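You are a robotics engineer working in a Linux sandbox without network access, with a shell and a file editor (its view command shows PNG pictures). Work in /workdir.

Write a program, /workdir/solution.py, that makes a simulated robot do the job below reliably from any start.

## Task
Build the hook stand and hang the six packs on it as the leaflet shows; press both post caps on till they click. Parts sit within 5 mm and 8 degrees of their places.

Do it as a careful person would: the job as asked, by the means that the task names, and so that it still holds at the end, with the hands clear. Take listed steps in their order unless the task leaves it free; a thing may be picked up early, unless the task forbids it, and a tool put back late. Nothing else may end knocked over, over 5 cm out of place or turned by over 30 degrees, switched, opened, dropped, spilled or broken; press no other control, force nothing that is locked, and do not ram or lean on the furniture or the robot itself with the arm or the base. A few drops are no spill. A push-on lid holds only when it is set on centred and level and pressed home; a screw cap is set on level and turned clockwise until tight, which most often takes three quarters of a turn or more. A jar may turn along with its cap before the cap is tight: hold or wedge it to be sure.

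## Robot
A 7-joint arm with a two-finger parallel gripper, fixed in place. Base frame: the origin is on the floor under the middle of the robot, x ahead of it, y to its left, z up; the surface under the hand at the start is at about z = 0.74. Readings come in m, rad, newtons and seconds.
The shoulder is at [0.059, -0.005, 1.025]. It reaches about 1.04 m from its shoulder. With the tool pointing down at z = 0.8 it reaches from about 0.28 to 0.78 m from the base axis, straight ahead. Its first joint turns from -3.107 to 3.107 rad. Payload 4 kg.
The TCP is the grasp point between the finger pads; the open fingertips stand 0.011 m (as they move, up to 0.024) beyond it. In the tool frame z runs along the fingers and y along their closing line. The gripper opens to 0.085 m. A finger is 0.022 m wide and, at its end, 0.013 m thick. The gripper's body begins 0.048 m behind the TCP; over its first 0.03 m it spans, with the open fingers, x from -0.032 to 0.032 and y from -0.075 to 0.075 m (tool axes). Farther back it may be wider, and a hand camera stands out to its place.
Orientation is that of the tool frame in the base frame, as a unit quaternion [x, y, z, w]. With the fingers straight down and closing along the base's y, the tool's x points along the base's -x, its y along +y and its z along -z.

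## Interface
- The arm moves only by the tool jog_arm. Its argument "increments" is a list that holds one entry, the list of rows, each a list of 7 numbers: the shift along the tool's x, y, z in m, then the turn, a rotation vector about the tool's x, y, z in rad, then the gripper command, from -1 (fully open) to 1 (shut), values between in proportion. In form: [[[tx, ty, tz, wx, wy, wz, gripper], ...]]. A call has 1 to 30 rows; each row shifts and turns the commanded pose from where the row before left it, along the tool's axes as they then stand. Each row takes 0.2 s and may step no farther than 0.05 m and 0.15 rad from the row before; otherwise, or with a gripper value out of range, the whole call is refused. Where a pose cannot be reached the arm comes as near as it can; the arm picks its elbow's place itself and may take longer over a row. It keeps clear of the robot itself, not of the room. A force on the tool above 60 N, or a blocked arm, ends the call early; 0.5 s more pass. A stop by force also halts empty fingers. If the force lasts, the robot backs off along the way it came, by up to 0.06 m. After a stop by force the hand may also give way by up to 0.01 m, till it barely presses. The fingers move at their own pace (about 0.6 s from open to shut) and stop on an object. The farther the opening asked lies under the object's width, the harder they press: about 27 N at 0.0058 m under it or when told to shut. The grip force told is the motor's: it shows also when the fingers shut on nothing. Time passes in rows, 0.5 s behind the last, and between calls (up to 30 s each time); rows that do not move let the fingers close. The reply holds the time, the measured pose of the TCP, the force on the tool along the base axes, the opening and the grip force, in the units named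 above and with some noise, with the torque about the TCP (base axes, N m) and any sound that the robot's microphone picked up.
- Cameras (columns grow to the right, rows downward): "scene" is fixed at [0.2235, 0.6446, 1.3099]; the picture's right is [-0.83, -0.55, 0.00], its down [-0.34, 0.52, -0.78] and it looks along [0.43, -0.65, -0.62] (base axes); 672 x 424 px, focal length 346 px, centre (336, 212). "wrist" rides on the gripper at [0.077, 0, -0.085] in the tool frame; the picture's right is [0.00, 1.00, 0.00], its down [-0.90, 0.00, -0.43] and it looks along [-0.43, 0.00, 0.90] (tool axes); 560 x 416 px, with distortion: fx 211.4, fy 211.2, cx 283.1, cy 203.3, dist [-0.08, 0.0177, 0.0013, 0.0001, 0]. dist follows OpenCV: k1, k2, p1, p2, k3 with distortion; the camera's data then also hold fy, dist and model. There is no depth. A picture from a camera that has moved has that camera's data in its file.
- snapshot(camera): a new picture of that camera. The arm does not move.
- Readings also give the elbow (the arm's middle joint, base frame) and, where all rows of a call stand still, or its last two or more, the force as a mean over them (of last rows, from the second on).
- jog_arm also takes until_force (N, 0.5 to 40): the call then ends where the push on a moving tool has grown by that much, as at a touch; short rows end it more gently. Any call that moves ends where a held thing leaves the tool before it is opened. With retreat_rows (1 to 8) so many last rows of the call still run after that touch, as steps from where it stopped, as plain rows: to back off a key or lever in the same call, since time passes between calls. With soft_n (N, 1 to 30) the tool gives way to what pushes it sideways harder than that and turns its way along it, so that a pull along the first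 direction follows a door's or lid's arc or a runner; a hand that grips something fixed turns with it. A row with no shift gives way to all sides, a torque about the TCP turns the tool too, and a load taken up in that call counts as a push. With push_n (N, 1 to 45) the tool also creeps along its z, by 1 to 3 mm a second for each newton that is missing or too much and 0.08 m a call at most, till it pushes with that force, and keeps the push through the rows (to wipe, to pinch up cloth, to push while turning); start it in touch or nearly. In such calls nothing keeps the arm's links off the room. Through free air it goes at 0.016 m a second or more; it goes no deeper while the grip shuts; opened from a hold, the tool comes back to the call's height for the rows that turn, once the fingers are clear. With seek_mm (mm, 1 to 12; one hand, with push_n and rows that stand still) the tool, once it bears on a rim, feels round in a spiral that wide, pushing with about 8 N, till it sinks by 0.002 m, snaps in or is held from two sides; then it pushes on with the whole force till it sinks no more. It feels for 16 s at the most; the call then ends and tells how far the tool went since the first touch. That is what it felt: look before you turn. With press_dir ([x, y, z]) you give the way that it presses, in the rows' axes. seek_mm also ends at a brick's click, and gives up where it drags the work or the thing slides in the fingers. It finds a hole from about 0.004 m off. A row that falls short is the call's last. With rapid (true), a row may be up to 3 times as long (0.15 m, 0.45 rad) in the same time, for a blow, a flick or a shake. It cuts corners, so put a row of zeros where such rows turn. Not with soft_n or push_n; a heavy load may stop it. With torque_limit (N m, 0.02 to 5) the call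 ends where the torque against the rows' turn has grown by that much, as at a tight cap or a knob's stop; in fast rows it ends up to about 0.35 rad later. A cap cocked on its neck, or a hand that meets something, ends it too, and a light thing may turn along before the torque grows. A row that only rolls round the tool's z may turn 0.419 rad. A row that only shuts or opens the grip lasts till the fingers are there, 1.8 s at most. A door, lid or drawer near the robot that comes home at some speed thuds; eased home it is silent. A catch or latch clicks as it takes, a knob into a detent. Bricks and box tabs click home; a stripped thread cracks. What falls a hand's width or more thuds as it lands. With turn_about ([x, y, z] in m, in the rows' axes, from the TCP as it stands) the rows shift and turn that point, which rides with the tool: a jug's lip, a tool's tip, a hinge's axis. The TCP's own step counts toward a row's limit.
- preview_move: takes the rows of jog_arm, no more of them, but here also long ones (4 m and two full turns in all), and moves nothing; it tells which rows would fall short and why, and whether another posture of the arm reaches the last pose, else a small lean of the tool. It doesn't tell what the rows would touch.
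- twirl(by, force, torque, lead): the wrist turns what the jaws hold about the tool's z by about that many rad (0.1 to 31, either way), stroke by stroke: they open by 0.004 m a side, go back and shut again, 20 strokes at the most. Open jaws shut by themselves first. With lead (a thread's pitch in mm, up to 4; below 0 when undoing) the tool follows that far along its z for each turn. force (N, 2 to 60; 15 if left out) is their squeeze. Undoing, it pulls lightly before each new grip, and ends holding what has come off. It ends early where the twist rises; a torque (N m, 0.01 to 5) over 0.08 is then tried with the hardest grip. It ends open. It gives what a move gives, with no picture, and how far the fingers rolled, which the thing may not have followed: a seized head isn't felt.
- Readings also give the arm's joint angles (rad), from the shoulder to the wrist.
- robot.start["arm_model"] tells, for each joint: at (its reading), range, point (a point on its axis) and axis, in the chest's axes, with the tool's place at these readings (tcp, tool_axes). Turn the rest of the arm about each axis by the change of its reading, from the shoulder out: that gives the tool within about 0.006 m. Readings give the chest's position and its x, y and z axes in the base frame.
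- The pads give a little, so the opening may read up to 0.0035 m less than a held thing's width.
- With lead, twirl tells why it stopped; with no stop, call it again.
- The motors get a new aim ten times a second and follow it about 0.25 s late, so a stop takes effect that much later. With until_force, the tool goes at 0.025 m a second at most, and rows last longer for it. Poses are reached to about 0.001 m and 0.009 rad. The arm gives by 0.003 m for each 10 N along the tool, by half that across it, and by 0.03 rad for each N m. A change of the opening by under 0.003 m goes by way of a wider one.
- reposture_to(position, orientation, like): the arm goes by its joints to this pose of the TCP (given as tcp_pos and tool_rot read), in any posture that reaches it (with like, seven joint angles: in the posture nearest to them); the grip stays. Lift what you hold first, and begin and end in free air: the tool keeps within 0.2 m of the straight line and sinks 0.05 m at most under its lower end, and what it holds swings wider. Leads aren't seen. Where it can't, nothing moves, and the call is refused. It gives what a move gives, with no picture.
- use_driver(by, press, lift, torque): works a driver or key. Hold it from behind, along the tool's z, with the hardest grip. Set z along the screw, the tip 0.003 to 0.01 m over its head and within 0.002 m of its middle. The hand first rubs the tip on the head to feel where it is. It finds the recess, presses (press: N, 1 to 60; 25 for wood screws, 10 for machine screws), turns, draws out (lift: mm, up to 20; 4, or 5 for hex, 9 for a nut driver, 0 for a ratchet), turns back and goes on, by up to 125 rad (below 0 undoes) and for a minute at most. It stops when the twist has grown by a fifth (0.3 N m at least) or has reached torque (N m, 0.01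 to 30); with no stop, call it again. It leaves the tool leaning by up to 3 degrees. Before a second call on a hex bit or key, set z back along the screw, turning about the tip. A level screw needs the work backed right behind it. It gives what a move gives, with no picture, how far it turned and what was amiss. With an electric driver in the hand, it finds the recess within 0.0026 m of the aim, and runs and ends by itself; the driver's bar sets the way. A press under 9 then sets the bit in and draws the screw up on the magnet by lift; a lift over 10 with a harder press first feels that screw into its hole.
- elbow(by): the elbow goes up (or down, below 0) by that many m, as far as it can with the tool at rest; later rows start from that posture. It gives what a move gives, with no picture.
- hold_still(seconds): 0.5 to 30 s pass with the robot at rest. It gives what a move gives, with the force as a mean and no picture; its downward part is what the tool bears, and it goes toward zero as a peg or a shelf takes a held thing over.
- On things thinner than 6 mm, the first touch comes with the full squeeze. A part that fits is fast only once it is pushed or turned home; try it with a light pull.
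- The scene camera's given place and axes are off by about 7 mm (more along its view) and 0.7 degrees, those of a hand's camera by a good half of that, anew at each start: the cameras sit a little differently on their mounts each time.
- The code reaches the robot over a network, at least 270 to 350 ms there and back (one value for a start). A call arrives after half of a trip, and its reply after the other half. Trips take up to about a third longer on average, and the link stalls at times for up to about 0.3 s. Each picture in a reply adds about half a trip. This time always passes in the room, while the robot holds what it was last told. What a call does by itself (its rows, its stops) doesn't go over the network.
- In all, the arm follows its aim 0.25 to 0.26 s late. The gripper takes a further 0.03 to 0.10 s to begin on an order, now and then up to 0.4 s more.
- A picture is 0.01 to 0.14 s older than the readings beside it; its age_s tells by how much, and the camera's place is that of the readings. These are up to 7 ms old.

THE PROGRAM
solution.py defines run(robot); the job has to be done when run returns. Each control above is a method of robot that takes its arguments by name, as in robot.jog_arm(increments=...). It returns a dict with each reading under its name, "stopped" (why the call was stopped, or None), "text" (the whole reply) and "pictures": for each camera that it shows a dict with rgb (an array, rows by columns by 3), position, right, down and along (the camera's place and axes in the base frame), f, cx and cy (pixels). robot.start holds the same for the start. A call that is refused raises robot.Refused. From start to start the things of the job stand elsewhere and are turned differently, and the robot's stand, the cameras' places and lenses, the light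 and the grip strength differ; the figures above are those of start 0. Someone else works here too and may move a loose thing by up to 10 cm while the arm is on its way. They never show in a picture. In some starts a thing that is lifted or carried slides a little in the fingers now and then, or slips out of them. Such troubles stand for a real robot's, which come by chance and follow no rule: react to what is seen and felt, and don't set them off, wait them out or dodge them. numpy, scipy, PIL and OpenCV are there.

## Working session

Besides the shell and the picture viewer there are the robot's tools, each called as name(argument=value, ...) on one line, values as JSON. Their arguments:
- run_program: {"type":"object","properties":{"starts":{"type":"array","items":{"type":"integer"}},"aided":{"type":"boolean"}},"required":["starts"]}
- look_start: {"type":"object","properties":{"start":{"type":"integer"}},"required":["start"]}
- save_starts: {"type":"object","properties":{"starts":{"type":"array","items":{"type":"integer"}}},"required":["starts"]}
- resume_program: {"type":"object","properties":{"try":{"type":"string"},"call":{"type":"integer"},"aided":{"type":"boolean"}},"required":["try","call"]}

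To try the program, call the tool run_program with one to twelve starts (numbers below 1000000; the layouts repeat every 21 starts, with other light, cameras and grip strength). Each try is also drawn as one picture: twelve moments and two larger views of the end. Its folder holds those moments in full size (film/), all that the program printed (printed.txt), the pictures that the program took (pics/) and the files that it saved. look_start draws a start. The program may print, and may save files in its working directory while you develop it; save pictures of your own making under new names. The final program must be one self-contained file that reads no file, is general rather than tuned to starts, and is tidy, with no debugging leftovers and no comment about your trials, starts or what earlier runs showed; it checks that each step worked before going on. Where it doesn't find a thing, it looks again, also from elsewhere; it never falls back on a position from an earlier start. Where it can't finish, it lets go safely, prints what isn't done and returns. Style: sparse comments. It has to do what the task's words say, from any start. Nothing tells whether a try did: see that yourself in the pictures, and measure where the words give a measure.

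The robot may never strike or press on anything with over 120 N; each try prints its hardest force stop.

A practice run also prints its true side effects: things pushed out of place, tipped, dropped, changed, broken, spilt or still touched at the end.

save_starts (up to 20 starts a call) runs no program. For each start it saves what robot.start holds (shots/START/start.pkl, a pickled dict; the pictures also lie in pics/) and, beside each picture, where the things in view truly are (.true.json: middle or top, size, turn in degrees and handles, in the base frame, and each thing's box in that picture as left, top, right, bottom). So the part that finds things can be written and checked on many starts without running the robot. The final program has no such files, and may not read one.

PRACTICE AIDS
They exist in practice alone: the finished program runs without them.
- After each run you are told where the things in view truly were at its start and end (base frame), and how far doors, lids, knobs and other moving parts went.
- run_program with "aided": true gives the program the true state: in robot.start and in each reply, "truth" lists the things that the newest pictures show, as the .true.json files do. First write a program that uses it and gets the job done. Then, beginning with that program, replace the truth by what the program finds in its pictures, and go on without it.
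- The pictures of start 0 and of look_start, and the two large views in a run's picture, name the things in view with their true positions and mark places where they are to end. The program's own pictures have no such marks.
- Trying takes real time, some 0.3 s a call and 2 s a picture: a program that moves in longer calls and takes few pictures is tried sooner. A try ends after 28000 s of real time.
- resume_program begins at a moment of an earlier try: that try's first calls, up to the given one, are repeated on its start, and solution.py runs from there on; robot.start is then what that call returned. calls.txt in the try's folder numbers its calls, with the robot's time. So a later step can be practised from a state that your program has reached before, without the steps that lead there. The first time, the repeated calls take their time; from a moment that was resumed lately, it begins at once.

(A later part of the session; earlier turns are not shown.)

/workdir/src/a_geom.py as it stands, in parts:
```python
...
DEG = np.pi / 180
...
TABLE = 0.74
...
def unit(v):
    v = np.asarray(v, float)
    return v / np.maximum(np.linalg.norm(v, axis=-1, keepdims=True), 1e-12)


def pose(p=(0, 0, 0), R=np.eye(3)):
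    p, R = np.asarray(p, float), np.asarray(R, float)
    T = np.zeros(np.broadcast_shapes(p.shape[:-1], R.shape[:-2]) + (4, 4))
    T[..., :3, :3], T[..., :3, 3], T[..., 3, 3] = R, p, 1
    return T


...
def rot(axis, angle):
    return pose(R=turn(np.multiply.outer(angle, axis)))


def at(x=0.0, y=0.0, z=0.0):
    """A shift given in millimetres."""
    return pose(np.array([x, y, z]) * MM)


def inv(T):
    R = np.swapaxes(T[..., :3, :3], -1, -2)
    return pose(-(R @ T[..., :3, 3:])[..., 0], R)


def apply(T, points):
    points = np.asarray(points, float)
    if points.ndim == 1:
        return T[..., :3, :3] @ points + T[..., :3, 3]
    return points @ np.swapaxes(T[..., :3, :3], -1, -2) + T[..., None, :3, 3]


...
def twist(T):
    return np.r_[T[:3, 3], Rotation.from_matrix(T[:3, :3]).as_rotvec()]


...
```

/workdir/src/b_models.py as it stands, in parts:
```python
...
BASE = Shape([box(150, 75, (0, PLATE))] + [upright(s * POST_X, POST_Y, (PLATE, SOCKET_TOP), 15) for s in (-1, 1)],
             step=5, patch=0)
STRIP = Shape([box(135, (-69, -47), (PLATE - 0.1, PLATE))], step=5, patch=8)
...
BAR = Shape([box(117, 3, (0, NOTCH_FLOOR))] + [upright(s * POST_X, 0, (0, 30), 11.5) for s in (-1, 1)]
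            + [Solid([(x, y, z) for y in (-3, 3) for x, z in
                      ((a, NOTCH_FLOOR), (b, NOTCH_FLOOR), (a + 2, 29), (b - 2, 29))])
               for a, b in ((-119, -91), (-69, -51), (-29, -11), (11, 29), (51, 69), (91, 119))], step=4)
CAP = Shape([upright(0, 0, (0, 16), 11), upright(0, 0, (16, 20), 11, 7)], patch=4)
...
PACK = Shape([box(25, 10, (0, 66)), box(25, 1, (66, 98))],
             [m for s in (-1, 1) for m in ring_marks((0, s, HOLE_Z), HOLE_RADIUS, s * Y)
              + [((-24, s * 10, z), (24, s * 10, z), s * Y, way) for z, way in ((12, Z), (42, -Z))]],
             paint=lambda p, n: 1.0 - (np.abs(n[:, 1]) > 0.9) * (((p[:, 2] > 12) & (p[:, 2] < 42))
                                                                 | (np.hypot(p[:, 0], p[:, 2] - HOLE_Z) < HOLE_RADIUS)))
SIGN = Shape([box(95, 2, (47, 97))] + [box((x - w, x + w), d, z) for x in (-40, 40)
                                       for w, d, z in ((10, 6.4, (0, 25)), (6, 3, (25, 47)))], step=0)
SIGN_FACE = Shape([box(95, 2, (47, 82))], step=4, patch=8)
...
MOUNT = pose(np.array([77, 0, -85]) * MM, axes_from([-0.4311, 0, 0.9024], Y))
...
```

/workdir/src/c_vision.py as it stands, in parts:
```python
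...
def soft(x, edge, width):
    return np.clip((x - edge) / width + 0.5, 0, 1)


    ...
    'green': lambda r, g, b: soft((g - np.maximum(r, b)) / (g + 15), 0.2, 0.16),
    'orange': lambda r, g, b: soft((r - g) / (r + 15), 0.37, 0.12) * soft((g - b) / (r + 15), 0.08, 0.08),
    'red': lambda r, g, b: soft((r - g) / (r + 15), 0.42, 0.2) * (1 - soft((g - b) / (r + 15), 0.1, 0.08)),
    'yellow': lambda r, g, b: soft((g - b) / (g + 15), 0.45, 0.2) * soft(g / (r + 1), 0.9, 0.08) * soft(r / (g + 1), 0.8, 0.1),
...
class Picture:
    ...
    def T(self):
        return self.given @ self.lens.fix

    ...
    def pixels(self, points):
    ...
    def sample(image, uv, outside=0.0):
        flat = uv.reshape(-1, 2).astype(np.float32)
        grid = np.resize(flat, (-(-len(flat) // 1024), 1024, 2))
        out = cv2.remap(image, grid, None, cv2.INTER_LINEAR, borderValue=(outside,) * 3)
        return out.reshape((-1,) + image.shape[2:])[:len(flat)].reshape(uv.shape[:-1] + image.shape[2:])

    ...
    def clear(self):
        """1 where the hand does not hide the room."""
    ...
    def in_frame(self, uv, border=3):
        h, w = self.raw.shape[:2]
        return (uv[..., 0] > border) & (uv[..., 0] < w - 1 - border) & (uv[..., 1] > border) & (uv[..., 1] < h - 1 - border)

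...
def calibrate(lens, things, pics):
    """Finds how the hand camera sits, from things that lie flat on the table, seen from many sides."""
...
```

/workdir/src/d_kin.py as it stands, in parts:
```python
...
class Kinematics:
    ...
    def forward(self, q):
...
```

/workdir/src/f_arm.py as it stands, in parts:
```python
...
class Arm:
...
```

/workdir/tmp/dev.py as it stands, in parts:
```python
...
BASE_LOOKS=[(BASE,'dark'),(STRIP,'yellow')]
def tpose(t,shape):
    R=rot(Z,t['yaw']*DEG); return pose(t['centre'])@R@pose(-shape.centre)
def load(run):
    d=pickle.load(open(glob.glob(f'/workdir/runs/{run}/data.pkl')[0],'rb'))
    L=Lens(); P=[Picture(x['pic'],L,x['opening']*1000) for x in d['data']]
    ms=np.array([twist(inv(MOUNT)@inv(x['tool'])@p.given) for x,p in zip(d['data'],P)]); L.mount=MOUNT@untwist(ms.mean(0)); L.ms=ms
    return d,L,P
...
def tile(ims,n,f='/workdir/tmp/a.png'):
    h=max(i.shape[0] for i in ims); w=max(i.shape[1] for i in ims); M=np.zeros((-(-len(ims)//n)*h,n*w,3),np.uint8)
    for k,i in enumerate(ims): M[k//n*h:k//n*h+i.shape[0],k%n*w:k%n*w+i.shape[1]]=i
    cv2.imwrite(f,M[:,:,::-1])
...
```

```bash
cd /workdir; cat tmp/dev.py tmp/survey.py tmp/fake.py tmp/tt.py
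```

```text
import sys,glob,pickle,json,time,os
import numpy as np,cv2
for f in sorted(glob.glob('/workdir/src/*.py')): exec(compile(open(f).read(),f,'exec'))
BASE_LOOKS=[(BASE,'dark'),(STRIP,'yellow')]
def tpose(t,shape):
    R=rot(Z,t['yaw']*DEG); return pose(t['centre'])@R@pose(-shape.centre)
def load(run):
    d=pickle.load(open(glob.glob(f'/workdir/runs/{run}/data.pkl')[0],'rb'))
    L=Lens(); P=[Picture(x['pic'],L,x['opening']*1000) for x in d['data']]
    ms=np.array([twist(inv(MOUNT)@inv(x['tool'])@p.given) for x,p in zip(d['data'],P)]); L.mount=MOUNT@untwist(ms.mean(0)); L.ms=ms
    return d,L,P
def draw(im,pic,shape,T,s=1,col=(255,0,255),colour=None,off=(0,0)):
    pts,sl,o,st=edge_matches(shape,colour,T,pic,2)
    for (u,v),q in zip((pic.pixels(pts)+.5-off)*s-.5,st): cv2.circle(im,(int(u*16),int(v*16)),12,col if q>2 else (0,255,255),-1,16,4)
def wire(im,pic,solids,T,s=1,col=(255,0,255),off=(0,0)):
    for so in solids:
        for a,b,n,m in so.edges:
            if n@m>0.9: continue
            uv=(pic.pixels(apply(T,np.linspace(a,b,8)))+.5-off)*s-.5; uv=uv[(np.abs(uv)<4000).all(1)]
            if len(uv)>1: cv2.polylines(im,[(uv*16).astype(np.int32)],False,col,1,16,4)
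def big(pic,s): return cv2.resize(pic.raw,None,fx=s,fy=s,interpolation=cv2.INTER_CUBIC)
def crop(pic,items,size=400,pad=1.3,wires=False,gamma=1):
    sh,T=items[0][:2]; uv=pic.pixels(apply(T,sh.corners)); uv=uv[(np.abs(uv)<2000).all(1)]
    if not len(uv): return np.zeros((size,size,3),np.uint8)
    c=(uv.min(0)+uv.max(0))/2; w=min(max(np.ptp(uv,axis=0).max()*pad,30),560); s=size/w; off=c-w/2
    im=cv2.warpAffine(pic.raw,np.array([[s,0,(.5-off[0])*s-.5],[0,s,(.5-off[1])*s-.5]]),(size,size),flags=cv2.INTER_CUBIC)
    if gamma!=1: im=(255*(im/255.)**gamma).astype(np.uint8)
    for it in items:
        if wires or not hasattr(it[0],'edge'): wire(im,pic,it[0].solids,it[1],s,off=off)
        else: draw(im,pic,it[0],it[1],s,colour=it[2] if len(it)>2 else None,off=off)
    return im
def tile(ims,n,f='/workdir/tmp/a.png'):
    h=max(i.shape[0] for i in ims); w=max(i.shape[1] for i in ims); M=np.zeros((-(-len(ims)//n)*h,n*w,3),np.uint8)
    for k,i in enumerate(ims): M[k//n*h:k//n*h+i.shape[0],k%n*w:k%n*w+i.shape[1]]=i
    cv2.imwrite(f,M[:,:,::-1])
def fpic(f,L=None,op=85):
    j=json.load(open(f.replace('.png','.json'))); j['rgb']=cv2.imread(f)[:,:,::-1]; return Picture(j,L or Lens(MOUNT if 'wrist' in f else None),op)
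np.set_printoptions(suppress=True,precision=3,linewidth=170)
import pickle,time
def run(robot):
    log=open('log.txt','w'); data=[]
    th={t['name']:t for t in robot.start['truth']}
    ty=round(th['header sign']['yaw']/45)*45*DEG; b=np.array(th['hook stand base']['centre']); b[2]=TABLE
    F=pose(b)@rot(Z,ty)
    ob=[(Shape([box(1500,1500,(600,842)),],step=0,patch=0),np.eye(4)),(Shape([box((210,500),(-260,260),(0,290)),box(200,(-480,-250),(0,205)),box((0,500),(680,1200),(0,400))],step=0,patch=0),F)]
    a=Arm(robot,lambda:ob)
    def keep(p,name):
        data.append(dict(name=name,pic=dict(rgb=p.raw,position=p.given[:3,3],right=p.given[:3,0],along=p.given[:3,2],f=p.focal[0],fy=p.focal[1],cx=p.middle[0],cy=p.middle[1],dist=p.dist),tool=a.T,truth=a.reply['truth'],opening=a.opening/1000,q=a.q))
        print(name,a.reply['time_s'],round(time.process_time(),1),a.q.round(2),a.T[:3,3].round(3),(twist(inv(a.T)@p.tool)*1000).round(1),file=log,flush=True)
    a.line(shifted(a.T,Z*max(1.1-a.T[2,3],0.001)))
    for az in (-55,0,55): keep(a.view(apply(rot(Z,az*DEG),[0.5,0,TABLE]),0.5),'ring')
    for t,dist,kw in (((.13,.45),.29,{}),((-.10,.47),.29,{}),((-.12,.22),.29,{}),((.10,.22),.29,{}),
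                      ((0,0.07),.22,dict(roll=ty+np.pi/2)),((0,0),.36,dict(side=ty+np.pi,slant=.5)),((0,0),.33,dict(roll=ty+.3,side=ty+np.pi,slant=.45)),((0,-0.03),.22,dict(roll=ty-np.pi/2,side=ty+np.pi/2,slant=.3)),
                      ((-.12,-.25),.36,{}),((.10,-.30),.38,{})):
        try: keep(a.view(apply(F,[*t,0]),dist,**kw),'view')
        except Trouble as e: print(t,e,file=log)
    pickle.dump(dict(data=data,truth=robot.start['truth'],start=dict(robot.start)),open('data.pkl','wb'))
    sc=robot.start['pictures']['scene']['position']
    c=np.array([0.55,0,1.2]); C=pose(c,axes_from(np.array([-0.1,np.sign(sc[1])*0.35,1.3])-c,Y*1.0))
    k,q=a.choose(np.array([pose([0.45,0,1.3],axes_from([0,np.sign(sc[1]),0.1],[x,0,z])) for x,z in((1,0),(0,1),(0,-1))]),[0,0,0])
    if k is not None: a.travel(q); a.look()
exec(open('tmp/dev.py').read())
class Fake:
    class Refused(Exception): pass
    def __init__(s,n):
        s.start=pickle.load(open(f'shots/{n}/start.pkl','rb')); s.start['truth']=json.load(open(f'shots/{n}/pics/000_scene.true.json'))['things']
        s.k=Kinematics(s.start); s.q=np.array(s.start['joint angles']); s.n=0
    def rep(s):
        T=s.k.forward(s.q[None])[0][0]; s.T=T; s.n+=1
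        return dict(s.start,tcp_pos=T[:3,3],tool_rot=Rotation.from_matrix(T[:3,:3]).as_quat(),time_s=s.n,**{'joint angles':s.q})
    def jog_arm(s,increments,**k):
        s.rep(); T=s.T
        for r in increments[0]: T=T@untwist(np.array(r[:6])); s.q=s.k.solve(T[None],s.q[None],8,False)[0][0]
        return s.rep()
    def reposture_to(s,position,orientation,like): s.q=np.array(like); return s.rep()
    def hold_still(s,seconds): return s.rep()
    def snapshot(s,camera):
        C=s.T@MOUNT; return dict(pictures=dict(wrist=dict(s.start['pictures']['wrist'],position=C[:3,3],right=C[:3,0],along=C[:3,2])))
import json,sys,pickle
for s in list(range(21))+[21,22,42]:
    th={}
    for c in ('scene','wrist'):
        for t in json.load(open(f'shots/{s}/pics/000_{c}.true.json'))['things']:
            th[(t['name'],tuple(t['centre']))]=t
    st=pickle.load(open(f'shots/{s}/start.pkl','rb'))
    print('==',s,len(th),'tcp',st['tcp_pos'],'chest',st['chest position'], 'sh',st['arm_model']['point'][1])
    print('  '+'; '.join(f"{k[0].split()[0 if 'pack' in k[0] else -1][:4]} {int(t['centre'][0]*1000)},{int(t['centre'][1]*1000)},{int(t['centre'][2]*1000)} y{int(t['yaw'])}"+(f" T{t['tilt']}" if t['tilt']>0 else '') for k,t in sorted(th.items())))
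```

View /workdir/start0/pics/000_scene.png

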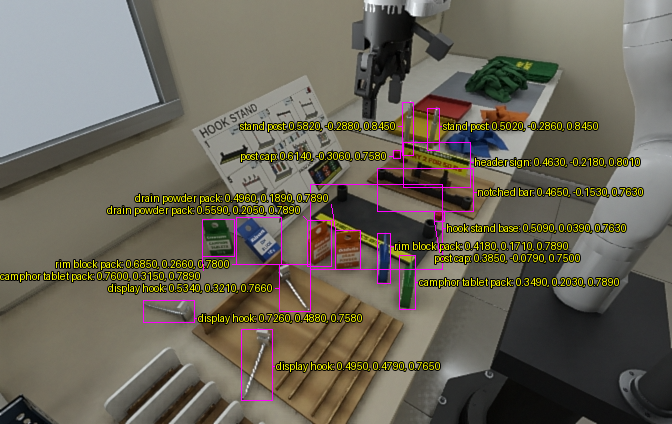

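```bash
cd /workdir; cat > tmp/t2.py <<'E'
exec(open('tmp/dev.py').read())
d,L,P=load('007_start'+sys.argv[1])
tile([p.raw for p in P[:12]],4)
E
python3 tmp/t2.py 1; cat runs/007_start1/log.txt; cat runs/007_start3/log.txt; python3 -c "
import json;print(json.dumps(json.load(open('shots/1/pics/000_scene.true.json'))['things'][:4]))"
```

```text
ring 11.2 1.5 [-1.09  0.01  0.03  1.64 -0.06  1.14  0.18] [ 0.263 -0.376  1.133] [ 0.3  0.8  0.6 -1.6  1.2  1.1]
ring 16.9 1.7 [-0.07 -0.06 -0.06  1.7  -0.01  1.13  0.02] [ 0.458 -0.     1.133] [-0.4  1.   0.4  1.   0.4  0.4]
ring 22.7 1.8 [ 0.79  0.02 -0.33  1.63  0.07  1.14 -0.18] [0.264 0.376 1.133] [-1.1 -0.1  0.2 -0.8  1.9  0.1]
view 28.2 1.9 [ 0.76  0.99 -0.03  0.73  0.05  1.06 -0.08] [0.618 0.534 0.923] [-1.3  0.4  0.1  0.7  1.8  1. ]
view 33.0 2.1 [ 1.01  0.65 -0.03  1.41  0.08  0.71 -0.14] [0.396 0.547 0.923] [-1.  -0.2  0.1 -1.1  2.1 -0.3]
view 39.9 2.2 [ 1.08  0.38  0.02  1.9   0.48  0.77 -1.48] [0.359 0.335 0.923] [-0.6  1.1  0.3 -0.3  1.  -0.3]
view 47.1 2.3 [ 0.53  0.58 -0.03  1.55  0.06  0.65 -0.1 ] [0.583 0.311 0.923] [-1.   0.5  0.4 -0.1  0.4  0.7]
view 56.5 2.5 [ 0.65  0.74  0.05  1.28  0.27  1.34 -2.27] [0.52  0.222 0.908] [0.6 0.6 0.7 0.4 1.5 1.1]
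(0, 0) the arm found no way
view 68.3 2.8 [ 1.3   0.7   1.5   1.83 -0.66  1.21 -2.52] [0.459 0.122 0.958] [ 0.8 -0.8  0.8 -0.2  1.1  1.7]
view 82.9 2.9 [ 0.15  0.5   0.01  1.65 -0.08  0.98  1.47] [0.52  0.091 0.913] [-1.1 -0.7  0.4  0.3  1.7 -0.7]
view 90.0 3.1 [-0.63  0.04  0.17  2.08 -0.44  0.95  1.5 ] [ 0.363 -0.157  0.993] [-0.8  0.4  0.2  0.3  0.9  0.9]
view 97.2 3.2 [-0.32  0.36  0.03  1.59 -0.04  0.83  0.06] [ 0.58  -0.176  1.013] [-0.1  0.9  0.4  0.2  2.9 -0.1]
ring 10.8 1.5 [-0.8   0.    0.32  1.65 -0.06  1.14  0.18] [ 0.263 -0.376  1.133] [ 0.5  0.6  0.5 -0.3 -1.5  1.4]
ring 15.8 1.7 [-0.04 -0.06 -0.04  1.7  -0.    1.13  0.01] [ 0.459 -0.     1.133] [-0.5  0.9  0.2  1.5 -0.5  2.2]
ring 21.4 1.8 [ 0.96  0.02 -0.15  1.63  0.06  1.14 -0.17] [0.263 0.376 1.133] [-1.   0.6  0.2  0.9  1.3  2.8]
view 27.6 1.9 [ 1.43  1.19 -0.04  0.29  0.07  1.3  -0.09] [0.177 0.806 0.923] [-1.3 -0.1  0.3  0.5  2.6  2.4]
view 33.3 2.0 [ 1.65  0.69 -0.02  1.34  0.07  0.75 -0.15] [0.008 0.656 0.923] [-1.3  0.   0.1  1.   1.5  1.9]
view 37.7 2.2 [ 1.38  0.33 -0.02  1.98  0.14  0.48 -0.26] [0.158 0.468 0.923] [-1.   0.2  0.2  1.4  1.5  0.9]
view 42.3 2.3 [ 1.19  0.72 -0.03  1.28  0.08  0.78 -0.14] [0.309 0.625 0.923] [-1.1  0.5  0.2  1.4  0.7  0.9]
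view 50.8 2.4 [ 1.26  0.88  0.04  0.99  0.3   1.44 -2.09] [0.333 0.515 0.908] [ 0.5  0.8  0.7  0.5 -0.7  0.4]
(0, 0) the arm found no way
view 59.3 2.7 [ 1.53  0.57  0.86  1.56 -0.37  1.11 -2.73] [0.361 0.401 0.959] [ 1.1 -0.7  0.6 -0.9  1.7  1.4]
view 74.5 2.8 [ 0.84  0.7   0.04  1.29 -0.1   1.16  1.58] [0.426 0.422 0.913] [-0.6 -1.   0.5 -0.4  2.3  0.3]
view 80.6 3.0 [ 0.12  0.25  0.03  1.83 -0.41  0.92  1.26] [0.486 0.137 0.993] [-1.   0.3 -0.1  0.8  0.   1.7]
view 87.1 3.1 [ 0.44  0.61  0.    1.18  0.01  0.99 -0.04] [0.657 0.278 1.013] [-0.4  0.8  0.   1.7  0.8  1. ]
[{"name": "hook stand base", "centre": [0.52, 0.111, 0.763], "size": [0.3, 0.15, 0.046], "yaw": -93.0, "tilt": 0, "foot_top_z": [0.74, 0.786], "box": [193, 195, 265, 271]}, {"name": "notched bar", "centre": [0.494, -0.103, 0.763], "size": [0.28, 0.023, 0.03], "yaw": -3.0, "tilt": 0, "foot_top_z": [0.748, 0.778], "box": [194, 249, 290, 302]}, {"name": "stand post", "centre": [0.526, -0.237, 0.845], "size": [0.016, 0.016, 0.194], "yaw": -93.0, "tilt": 0, "foot_top_z": [0.748, 0.942], "box": [266, 259, 280, 303]}, {"name": "stand post", "centre": [0.606, -0.242, 0.845], "size": [0.016, 0.016, 0.194], "yaw": -93.0, "tilt": 0, "foot_top_z": [0.748, 0.942], "box": [297, 245, 307, 289]}]
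```

View /workdir/tmp/a.png

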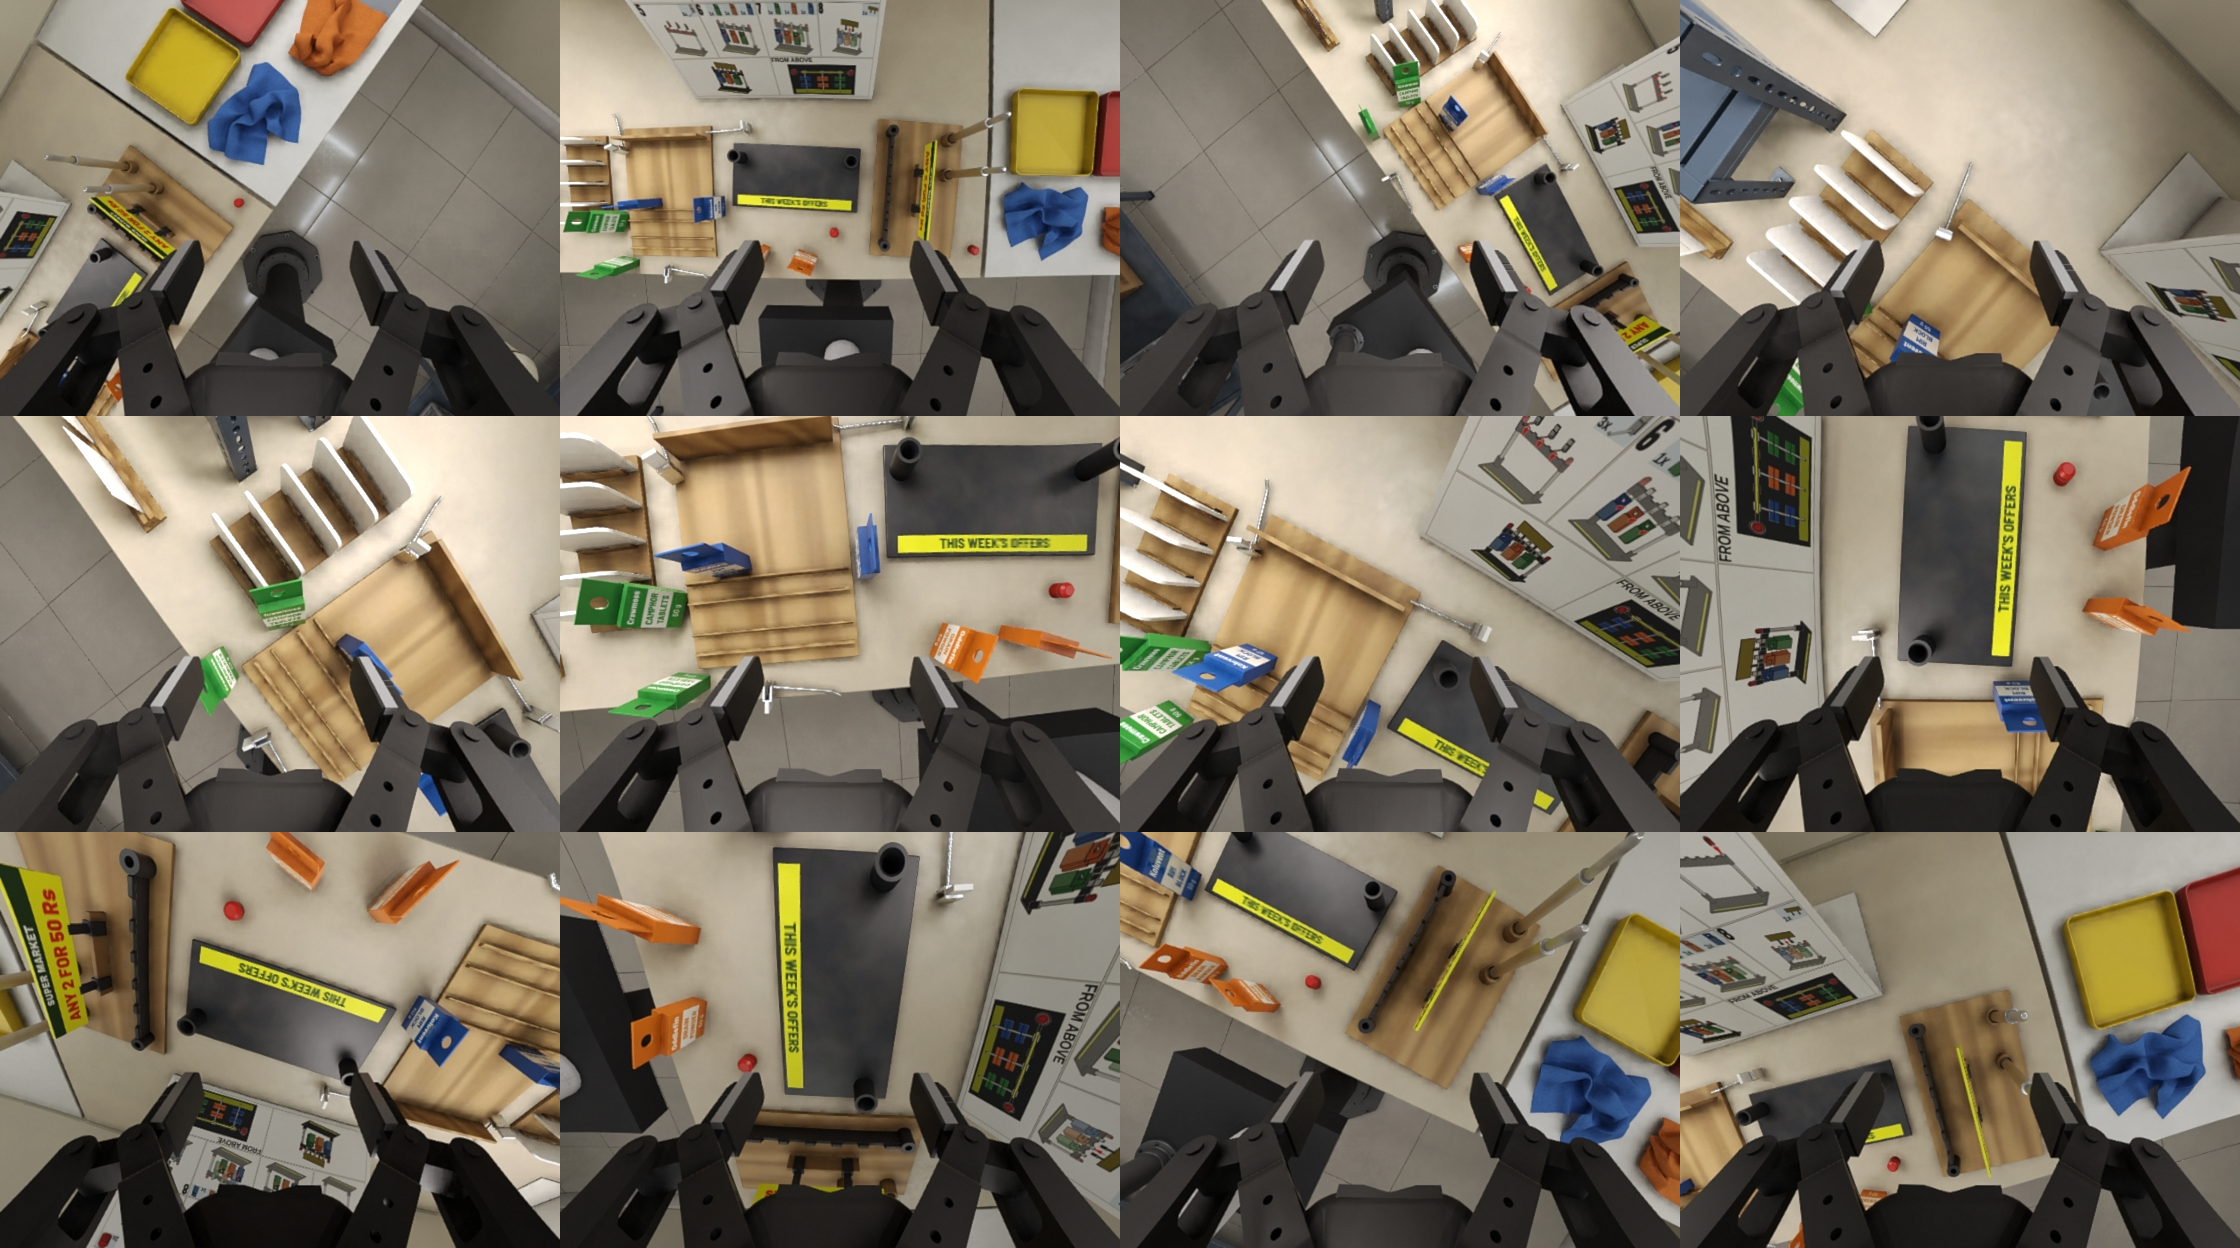

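```bash
cd /workdir; cat > tmp/t3.py <<'E'
exec(open('tmp/dev.py').read())
for n in (0,1,2,3,5,7,10,14,15,17,18,20):
    d,L,P=load(f'007_start{n}')
    A=[];b=[]
    for x,p in zip(d['data'],P):
        R=(p.given@inv(MOUNT))[:3,:3]
        A.append(np.c_[R,np.eye(3)]); b.append(p.given[:3,3]-x['tool'][:3,3])
    A=np.concatenate(A);b=np.concatenate(b)
    s=np.linalg.lstsq(A,b,rcond=None)[0]
    s0=np.linalg.lstsq(A[:,:3],b,rcond=None)[0]
    k=Kinematics(d['start']); F=k.forward(np.array([x['q'] for x in d['data']]))[0]
    e=np.array([F[i,:3,3]-x['tool'][:3,3] for i,x in enumerate(d['data'])])
    e2=np.array([F[i,:3,3]-(p.given@inv(MOUNT))[:3,3] for i,p in enumerate(P)])
    print(n,(s*1000).round(2),'res',((A@s-b)*1000).std().round(2),'nobias',((A[:,:3]@s0-b)*1000).std().round(2),'rot',(L.ms[:,3:].mean(0)*1000).round(1),(L.ms[:,3:].std(0)*1000).round(1),'fk',(e.std(0)*1000).round(2),(e2.std(0)*1000).round(2))
print(d['start']['pictures']['wrist'].keys()); print(d['start']['text'][:1500])
E
python3 tmp/t3.py; cat runs/007_start1/pics/003_wrist.json; cat runs/007_start1/calls.txt | head -12
```

```text
0 [ 77.02  -0.08 -84.75   0.96  -0.15  -0.26] res 0.14 nobias 0.44 rot [0.9 0.1 0.4] [1.  0.7 0.9] fk [0.45 0.4  0.45] [0.43 0.42 0.44]
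1 [ 76.94  -0.08 -84.48  -0.58  -0.93  -0.02] res 0.13 nobias 0.41 rot [ 1.4 -0.1  0.5] [0.7 0.7 0.7] fk [0.36 0.32 0.33] [0.34 0.45 0.36]
2 [ 76.84  -0.02 -84.26   0.1   -0.97   0.3 ] res 0.14 nobias 0.49 rot [0.9 0.4 0.1] [0.7 0.8 0.6] fk [0.41 0.4  0.29] [0.36 0.46 0.24]
3 [ 77.1   -0.08 -85.42  -0.06  -1.04  -0.89] res 0.13 nobias 0.46 rot [ 0.8 -1.2  1. ] [1.2 0.9 0.7] fk [0.36 0.21 0.29] [0.37 0.17 0.3 ]
5 [ 76.76   0.06 -84.11  -1.02  -1.03   0.51] res 0.11 nobias 0.48 rot [ 0.4  0.6 -0.5] [1.  0.8 1. ] fk [0.29 0.32 0.36] [0.34 0.3  0.4 ]
7 [ 76.98  -0.13 -84.63  -0.9    0.21  -0.08] res 0.19 nobias 0.49 rot [ 1.2 -0.5  1.5] [0.7 0.9 0.9] fk [0.26 0.42 0.38] [0.34 0.32 0.37]
10 [ 77.02   0.   -84.98   0.29   0.68  -0.46] res 0.1 nobias 0.3 rot [ 1.1  0.7 -0.8] [0.8 1.  0.8] fk [0.45 0.44 0.28] [0.41 0.45 0.26]
14 [ 76.9   -0.16 -84.72   0.52  -1.09  -0.18] res 0.2 nobias 0.61 rot [0.5 0.3 0.5] [1.  0.8 0.7] fk [0.44 0.31 0.44] [0.54 0.29 0.43]
15 [ 76.79   0.06 -83.94   0.83  -0.95   0.65] res 0.15 nobias 0.66 rot [ 1.6  0.1 -0. ] [0.9 0.7 0.8] fk [0.48 0.28 0.57] [0.54 0.3  0.58]
17 [ 76.95   0.11 -84.36  -0.65  -0.54   0.17] res 0.19 nobias 0.33 rot [ 1.5  1.  -0.8] [1.8 1.7 0.6] fk [0.27 0.28 0.29] [0.28 0.36 0.42]
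18 [ 76.81  -0.09 -84.17   0.94  -1.05   0.47] res 0.12 nobias 0.75 rot [0.9 0.3 1.2] [0.9 1.4 1.1] fk [0.48 0.45 0.45] [0.47 0.49 0.4 ]
20 [ 76.76   0.06 -83.67  -1.55   0.44   0.91] res 0.11 nobias 0.69 rot [ 0.2  0.2 -0. ] [1.1 1.2 0.8] fk [0.26 0.39 0.36] [0.27 0.38 0.42]
dict_keys(['position', 'right', 'down', 'along', 'f', 'cx', 'cy', 'fy', 'dist', 'model', 'age_s', 'rgb'])
time_s: 0.0
tcp_pos: [0.4568, -0.0537, 1.0902]
tool_rot: [0.0, 1.0, 0.0, 0.001]
contact_force: [0.3, 0.3, -0.2]
ft_torque: [0.01, -0.01, 0.01]
opening: 0.0853
finger_force: 0.0
joint angles: [2.098, -0.756, 1.36, 1.504, 0.754, 1.763, 2.506]
elbow: [0.2106, -0.2382, 1.3349]
chest position: [-0.0001, 0.0, 1.0247]
chest axes: [[1.0, 0.0004, 0.0], [-0.0004, 1.0, 0.0], [0.0, 0.0, 1.0]]
1 1.7 s jog_arm
2 9.9 s reposture_to
3 11.2 s hold_still
4 11.6 s snapshot
5 15.6 s reposture_to
6 16.9 s hold_still
7 17.3 s snapshot
8 21.4 s reposture_to
9 22.7 s hold_still
10 23.0 s snapshot
11 26.8 s reposture_to
12 28.2 s hold_stillcat: runs/007_start1/pics/003_wrist.json: No such file or directory
```

```bash
cd /workdir
cat > tmp/t2.py <<'E'
exec(open('tmp/dev.py').read())
ims=[]
for n in (0,2,3,5,7,10,14,15,17,18,20,1):
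    d,L,P=load(f'007_start{n}'); ims.append(P[int(sys.argv[1])].raw[:330])
tile(ims,3)
E
python3 tmp/t2.py 5
```

```text
(no output)
```

View /workdir/tmp/a.png

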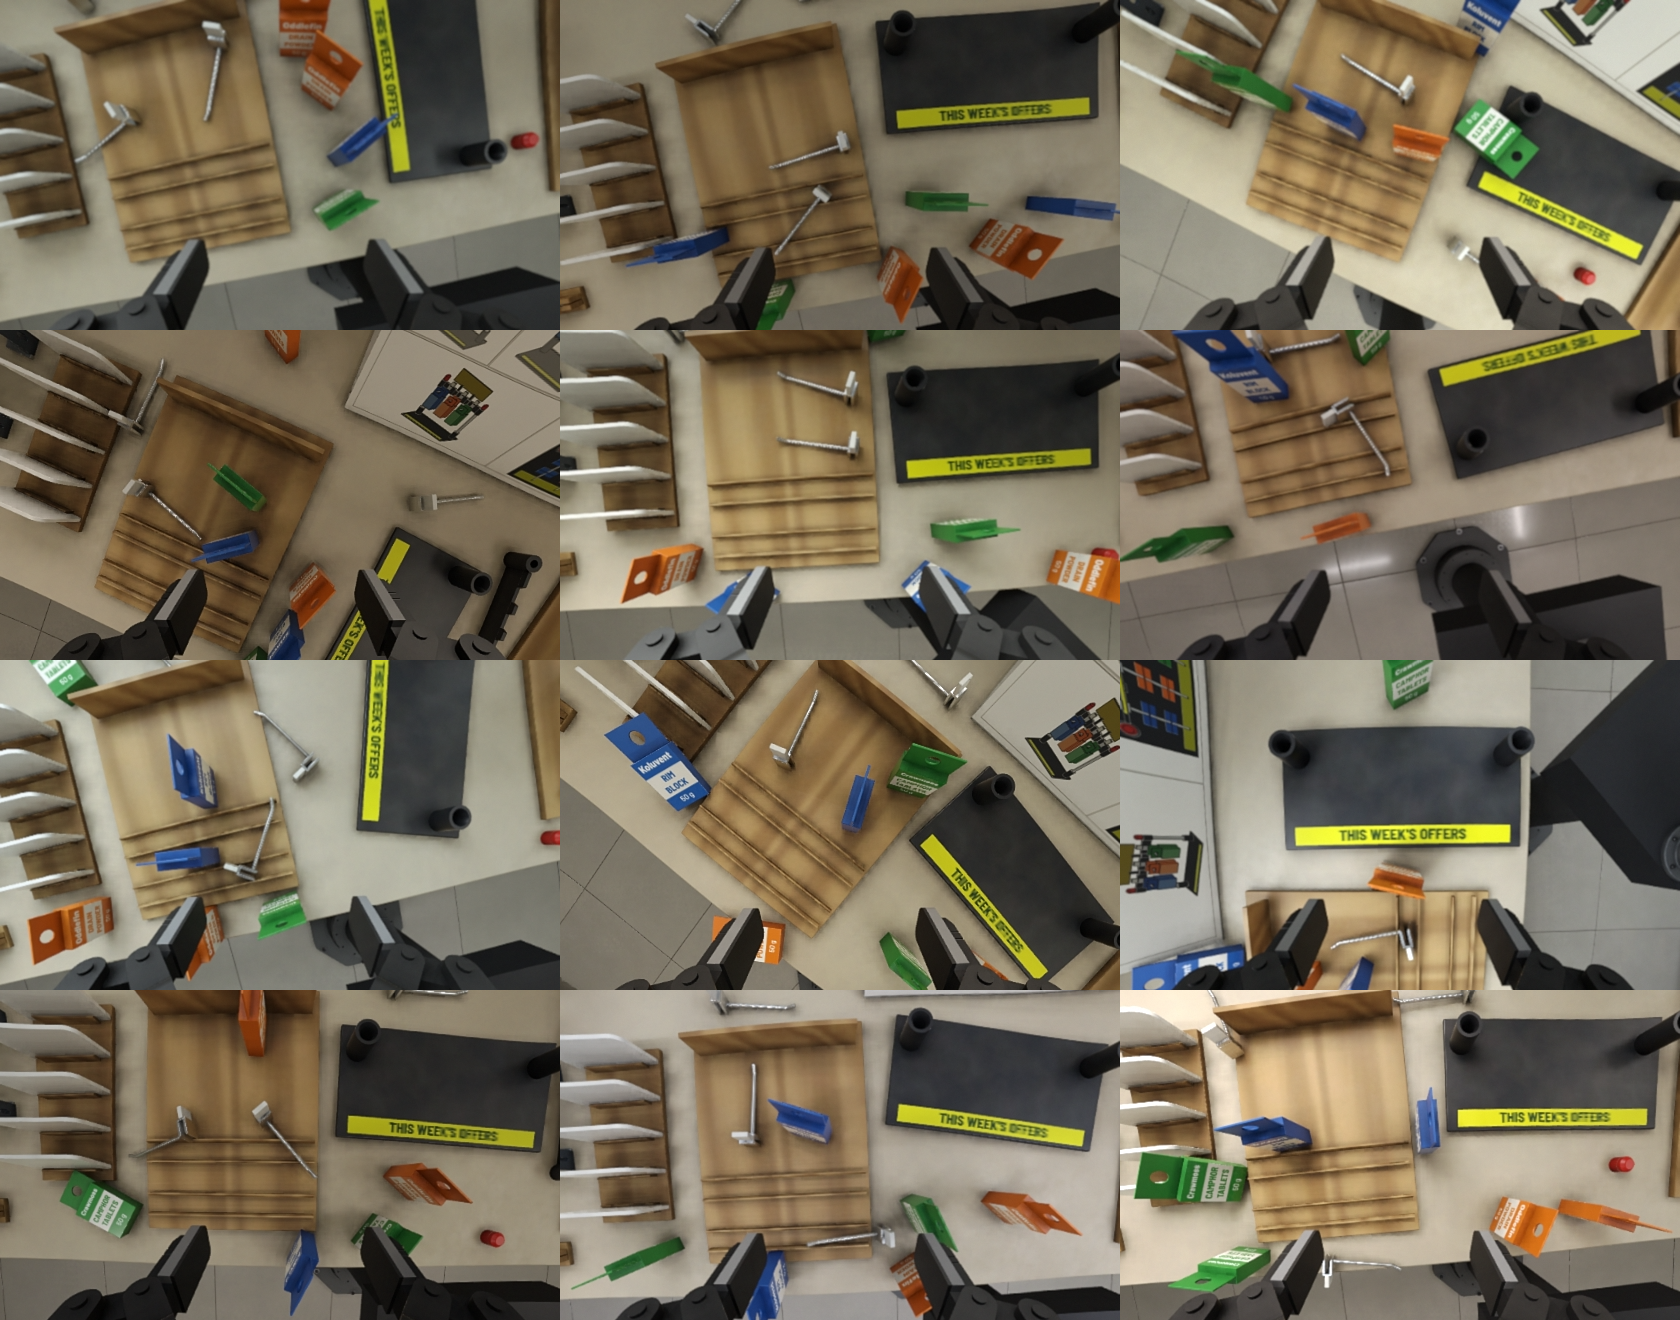

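```bash
cd /workdir; cat >> tmp/dev.py <<'E'
RUNS=(0,1,2,3,5,7,10,14,15,17,18,20)
def things(d):
    th={}
    for tl in [d['truth']]+[x['truth'] for x in d['data']]:
        for t in tl:
            for k in th:
                if k[0]==t['name'] and np.linalg.norm(np.array(k[1])-t['centre'])<0.006: break
            else: th[t['name'],tuple(t['centre'])]=t
    return list(th.values())
COL={'rim block pack':'blue','drain powder pack':'orange','camphor tablet pack':'green'}
E
cat > tmp/t3.py <<'E'
exec(open('tmp/dev.py').read())
S={k:[] for k in ('blue','orange','green','red','yellow','sign','dark','bar','wood','table')}
def samp(P,shape,T,inner=1):
    out=[]
    for p in P:
        eye=apply(inv(T),p.T[:3,3]); m=((unit(shape.skin_area)*unit(eye-shape.skin)).sum(1)>0.4)&(shape.tint>0)
        pts=apply(T,shape.centre+(shape.skin[m]-shape.centre)*inner); uv=p.pixels(pts); ok=p.in_frame(uv)&(p.sample(p.clear,uv)>.99)&(np.linalg.norm(eye)<.5)
        if ok.sum()>5: out.append(p.sample(cv2.GaussianBlur(p.raw,(0,0),.6).astype(np.float32),uv[ok]))
    return out
for n in RUNS:
    d,L,P=load(f'007_start{n}'); th=things(d)
    B=[tpose(t,BASE) for t in th if 'base' in t['name']][0]
    g=np.c_[np.mgrid[-.3:.3:.01,-.35:.45:.01].reshape(2,-1).T,np.zeros(60*80)]
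    ty=round([t for t in th if 'sign' in t['name']][0]['yaw']/45)*45*DEG
    pts=apply(pose(B[:3,3])@rot(Z,ty),g*[.6,1,1]); v=[]
    for p in P:
        uv=p.pixels(pts); ok=p.in_frame(uv)&(p.sample(p.clear,uv)>.99)
        if ok.any(): v.append(p.sample(p.raw.astype(np.float32),uv[ok]))
    v=np.concatenate(v); v=v[(v.max(1)<250)&(v.min(1)>60)]
    c=np.log(v[:,[0,2]]/v[:,[1]]); m=np.array([.05,-.12])
    for r in (.15,.1,.06,.04,.04,.03): near=np.linalg.norm(c-m,axis=1)<r; m=c[near].mean(0)
    tab=np.median(v[near],0); gain=np.array([190,180,160])/tab
    print(n,tab,near.mean().round(2),np.percentile(v[near][:,1],[5,95]),[t['name'] for t in th if t['name'] not in COL and t['name'] not in('display hook','stand post','post cap','header sign','notched bar','hook stand base')])
    S['table'].append(v[near]*gain)
    for t in th:
        for name,shape,key in [(k,PACK,c) for k,c in COL.items()]+[('post cap',CAP,'red'),('notched bar',BAR,'bar')]:
            if t['name']==name and t['tilt']==0: S[key]+=[np.median(x,0)[None]*gain for x in samp(P,shape,tpose(t,shape),.8)]
        if t['name']=='header sign': S['sign']+=[np.percentile(x,70,axis=0)[None]*gain for x in samp(P,SIGN_FACE,tpose(t,SIGN))]
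    S['yellow']+=[np.percentile(x,70,axis=0)[None]*gain for x in samp(P,STRIP,B)]
    S['dark']+=[np.median(x,axis=0)[None]*gain for x in samp(P,STRIP,B@at(0,58))]
    w=v*gain; S['wood'].append(w[(w[:,2]/w[:,1]<.72)&(w[:,2]/w[:,1]>.5)&(w[:,0]/w[:,1]<1.5)&(w[:,0]/w[:,1]>1.1)])
for k,v in S.items():
    v=np.concatenate(v); mx=v.max(1,keepdims=True)
    print(k,len(v),'max',np.percentile(mx,[5,50,95]).round(),'r',np.percentile(v[:,0]/mx[:,0],[5,50,95]).round(2),'g',np.percentile(v[:,1]/mx[:,0],[5,50,95]).round(2),'b',np.percentile(v[:,2]/mx[:,0],[5,50,95]).round(2))
E
python3 tmp/t3.py
```

```text
0 [126.482 121.848 103.992] 0.57 [ 95.672 140.875] []
1 [175.721 165.197 144.219] 0.37 [136.776 193.378] ['post board', 'hook stand leaflet']
2 [130.623 121.938 101.02 ] 0.7 [ 94.858 135.319] []
3 [174.094 167.279 141.367] 0.41 [125.196 188.563] []
5 [128.938 113.594  89.062] 0.62 [ 90.688 133.663] []
7 [137.817 129.054 106.   ] 0.36 [102.992 157.949] []
10 [156.117 141.604 121.774] 0.47 [112.488 158.043] []
14 [174.961 173.901 157.115] 0.32 [143.119 195.398] ['shelf divider', 'pack board']
15 [146.719 136.062 111.062] 0.51 [103.181 157.375] ['post board', 'pack board']
17 [185.625 180.984 164.   ] 0.42 [146.394 223.688] []
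18 [138.219 127.6   106.248] 0.62 [100.317 146.04 ] []
20 [164.414 156.781 143.648] 0.47 [121.581 178.941] []
blue 61 max [ 93. 122. 191.] r [0.24 0.34 0.49] g [0.48 0.55 0.73] b [1. 1. 1.]
orange 90 max [138. 174. 216.] r [1. 1. 1.] g [0.44 0.49 0.62] b [0.12 0.18 0.32]
green 61 max [ 86. 108. 161.] r [0.35 0.45 0.74] g [1. 1. 1.] b [0.38 0.44 0.67]
red 71 max [105. 160. 204.] r [1. 1. 1.] g [0.25 0.33 0.75] b [0.15 0.28 0.48]
yellow 85 max [208. 235. 263.] r [0.97 0.98 1.  ] g [0.99 1.   1.  ] b [0.21 0.24 0.35]
sign 40 max [149. 177. 229.] r [0.99 1.   1.  ] g [0.87 0.95 1.  ] b [0.11 0.29 0.37]
dark 82 max [56. 68. 98.] r [0.91 0.95 1.  ] g [0.94 0.96 1.  ] b [0.99 1.   1.  ]
bar 46 max [22. 44. 92.] r [1. 1. 1.] g [0.85 0.9  0.95] b [0.69 0.78 0.9 ]
wood 50369 max [134. 175. 219.] r [1. 1. 1.] g [0.78 0.81 0.85] b [0.5  0.55 0.6 ]
table 108354 max [150. 190. 218.] r [1. 1. 1.] g [0.93 0.95 0.96] b [0.82 0.84 0.87]
```

```bash
cd /workdir; python3 - <<'E'
import re
s=open('src/c_vision.py').read()
s=s.replace("soft((g - b) / (r + 15), 0.08, 0.08),","soft((g - b) / (r + 15), 0.12, 0.08),").replace("(1 - soft((g - b) / (r + 15), 0.1, 0.08))","(1 - soft((g - b) / (r + 15), 0.14, 0.08))")
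s+='''

def table_colours(pics, points):
    found = []
    for pic in pics:
        uv = pic.pixels(points)
        seen = pic.in_frame(uv) & (pic.sample(pic.clear, uv) > 0.99)
        found.append(pic.sample(cv2.blur(pic.raw.astype(np.float32), (3, 3)), uv)[seen])
    return np.concatenate(found)


def balance(lens, pics, centre):
    """Sets the camera's colour gains so that the bench round centre comes out in its usual beige."""
    grid = np.mgrid[-0.3:0.3:0.008, -0.3:0.3:0.008].reshape(2, -1).T
    rgb = table_colours(pics, np.c_[grid + centre[:2], np.full(len(grid), TABLE)])
    rgb = rgb[(rgb.max(1) < 250) & (rgb.min(1) > 55)]
    hue = np.log(rgb[:, [0, 2]] / rgb[:, [1]])
    counts, reds, blues = np.histogram2d(*hue.T, 50, ((-0.15, 0.35), (-0.35, 0.15)))
    counts = ndimage.gaussian_filter(counts, 1.5) * np.exp(-((blues[:-1] + 0.17) / 0.17) ** 2)
    i, j = np.unravel_index(counts.argmax(), counts.shape)
    bench = np.linalg.norm(hue - [reds[i] + 0.005, blues[j] + 0.005], axis=1) < 0.035
    lens.gain = (np.array([190, 180, 160]) / np.median(rgb[bench], 0)).astype(np.float32)
    for pic in pics:
        pic.cache.clear()
'''
open('src/c_vision.py','w').write(s)
E
cat >> tmp/dev.py <<'E'
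def prep(n,cal=True):
    d,L,P=load(f'007_start{n}'); th=things(d)
    B=[tpose(t,BASE) for t in th if 'base' in t['name']][0]
    balance(L,P[:3],B[:3,3])
    f=f'/workdir/tmp/fix{n}.pkl'
    if cal:
        if not os.path.exists(f):
            B,=calibrate(L,[(BASE_LOOKS,B)],[p for p in P if np.linalg.norm(p.T[:3,3]-B[:3,3])<.56]); pickle.dump((L.fix,B),open(f,'wb'))
        L.fix,B=pickle.load(open(f,'rb'))
    return d,L,P,th,B
E
cat > tmp/t3.py <<'E'
exec(open('tmp/dev.py').read())
ims=[]
for n in RUNS:
    d,L,P,th,B=prep(n); print(n,(np.array([190,180,160])/L.gain).round(), (twist(L.fix)*np.repeat([1000,1/DEG],3)).round(2))
    if n in (0,3,5,14,20,1):
        rgb=cv2.GaussianBlur(P[5].raw*L.gain,(0,0),.7); c=(rgb[...,2]+8)/(rgb[...,0]*.6+rgb[...,1]*.4+8)
        g=np.clip((c-.84)/.16*160+60,0,255).astype(np.uint8)
        th_=c-cv2.morphologyEx(c,cv2.MORPH_OPEN,np.ones((13,13),np.uint8))
        ims+=[np.dstack([g]*3)[:300],np.dstack([np.clip(th_/.15*255,0,255).astype(np.uint8)]*3)[:300]]
tile(ims,4)
E
python3 tmp/t3.py
```

```text
0 [132. 127. 108.] [-2.34  1.83  7.7  -0.06  0.17  0.18]
1 [171. 161. 139.] [ 4.41 -0.32  0.8  -0.27 -0.17 -0.11]
2 [132. 123. 101.] [-3.1  -2.18  4.2   0.01 -0.24  0.  ]
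3 [176. 170. 144.] [-2.47  2.21 -0.36 -0.24  0.28 -0.31]
5 [128. 113.  88.] [0.77 0.82 1.91 0.   0.05 0.1 ]
7 [153. 150. 135.] [-2.02  2.16 -1.41  0.04  0.23 -0.03]
10 [152. 137. 117.] [ 0.95 -0.14  2.47 -0.33 -0.55 -0.16]
14 [164. 163. 149.] [ 2.91  1.38 -2.35 -0.16  0.34  0.3 ]
15 [149. 138. 113.] [ 2.68 -1.88  4.79  0.32 -0.    0.21]
17 [180. 176. 160.] [-0.57  1.12  3.48 -0.41  0.38  0.04]
18 [150. 138. 115.] [-0.81  3.38  4.08  0.09  0.03 -0.46]
20 [165. 157. 143.] [ 2.44 -0.24  1.59  0.29 -0.15 -0.08]
```

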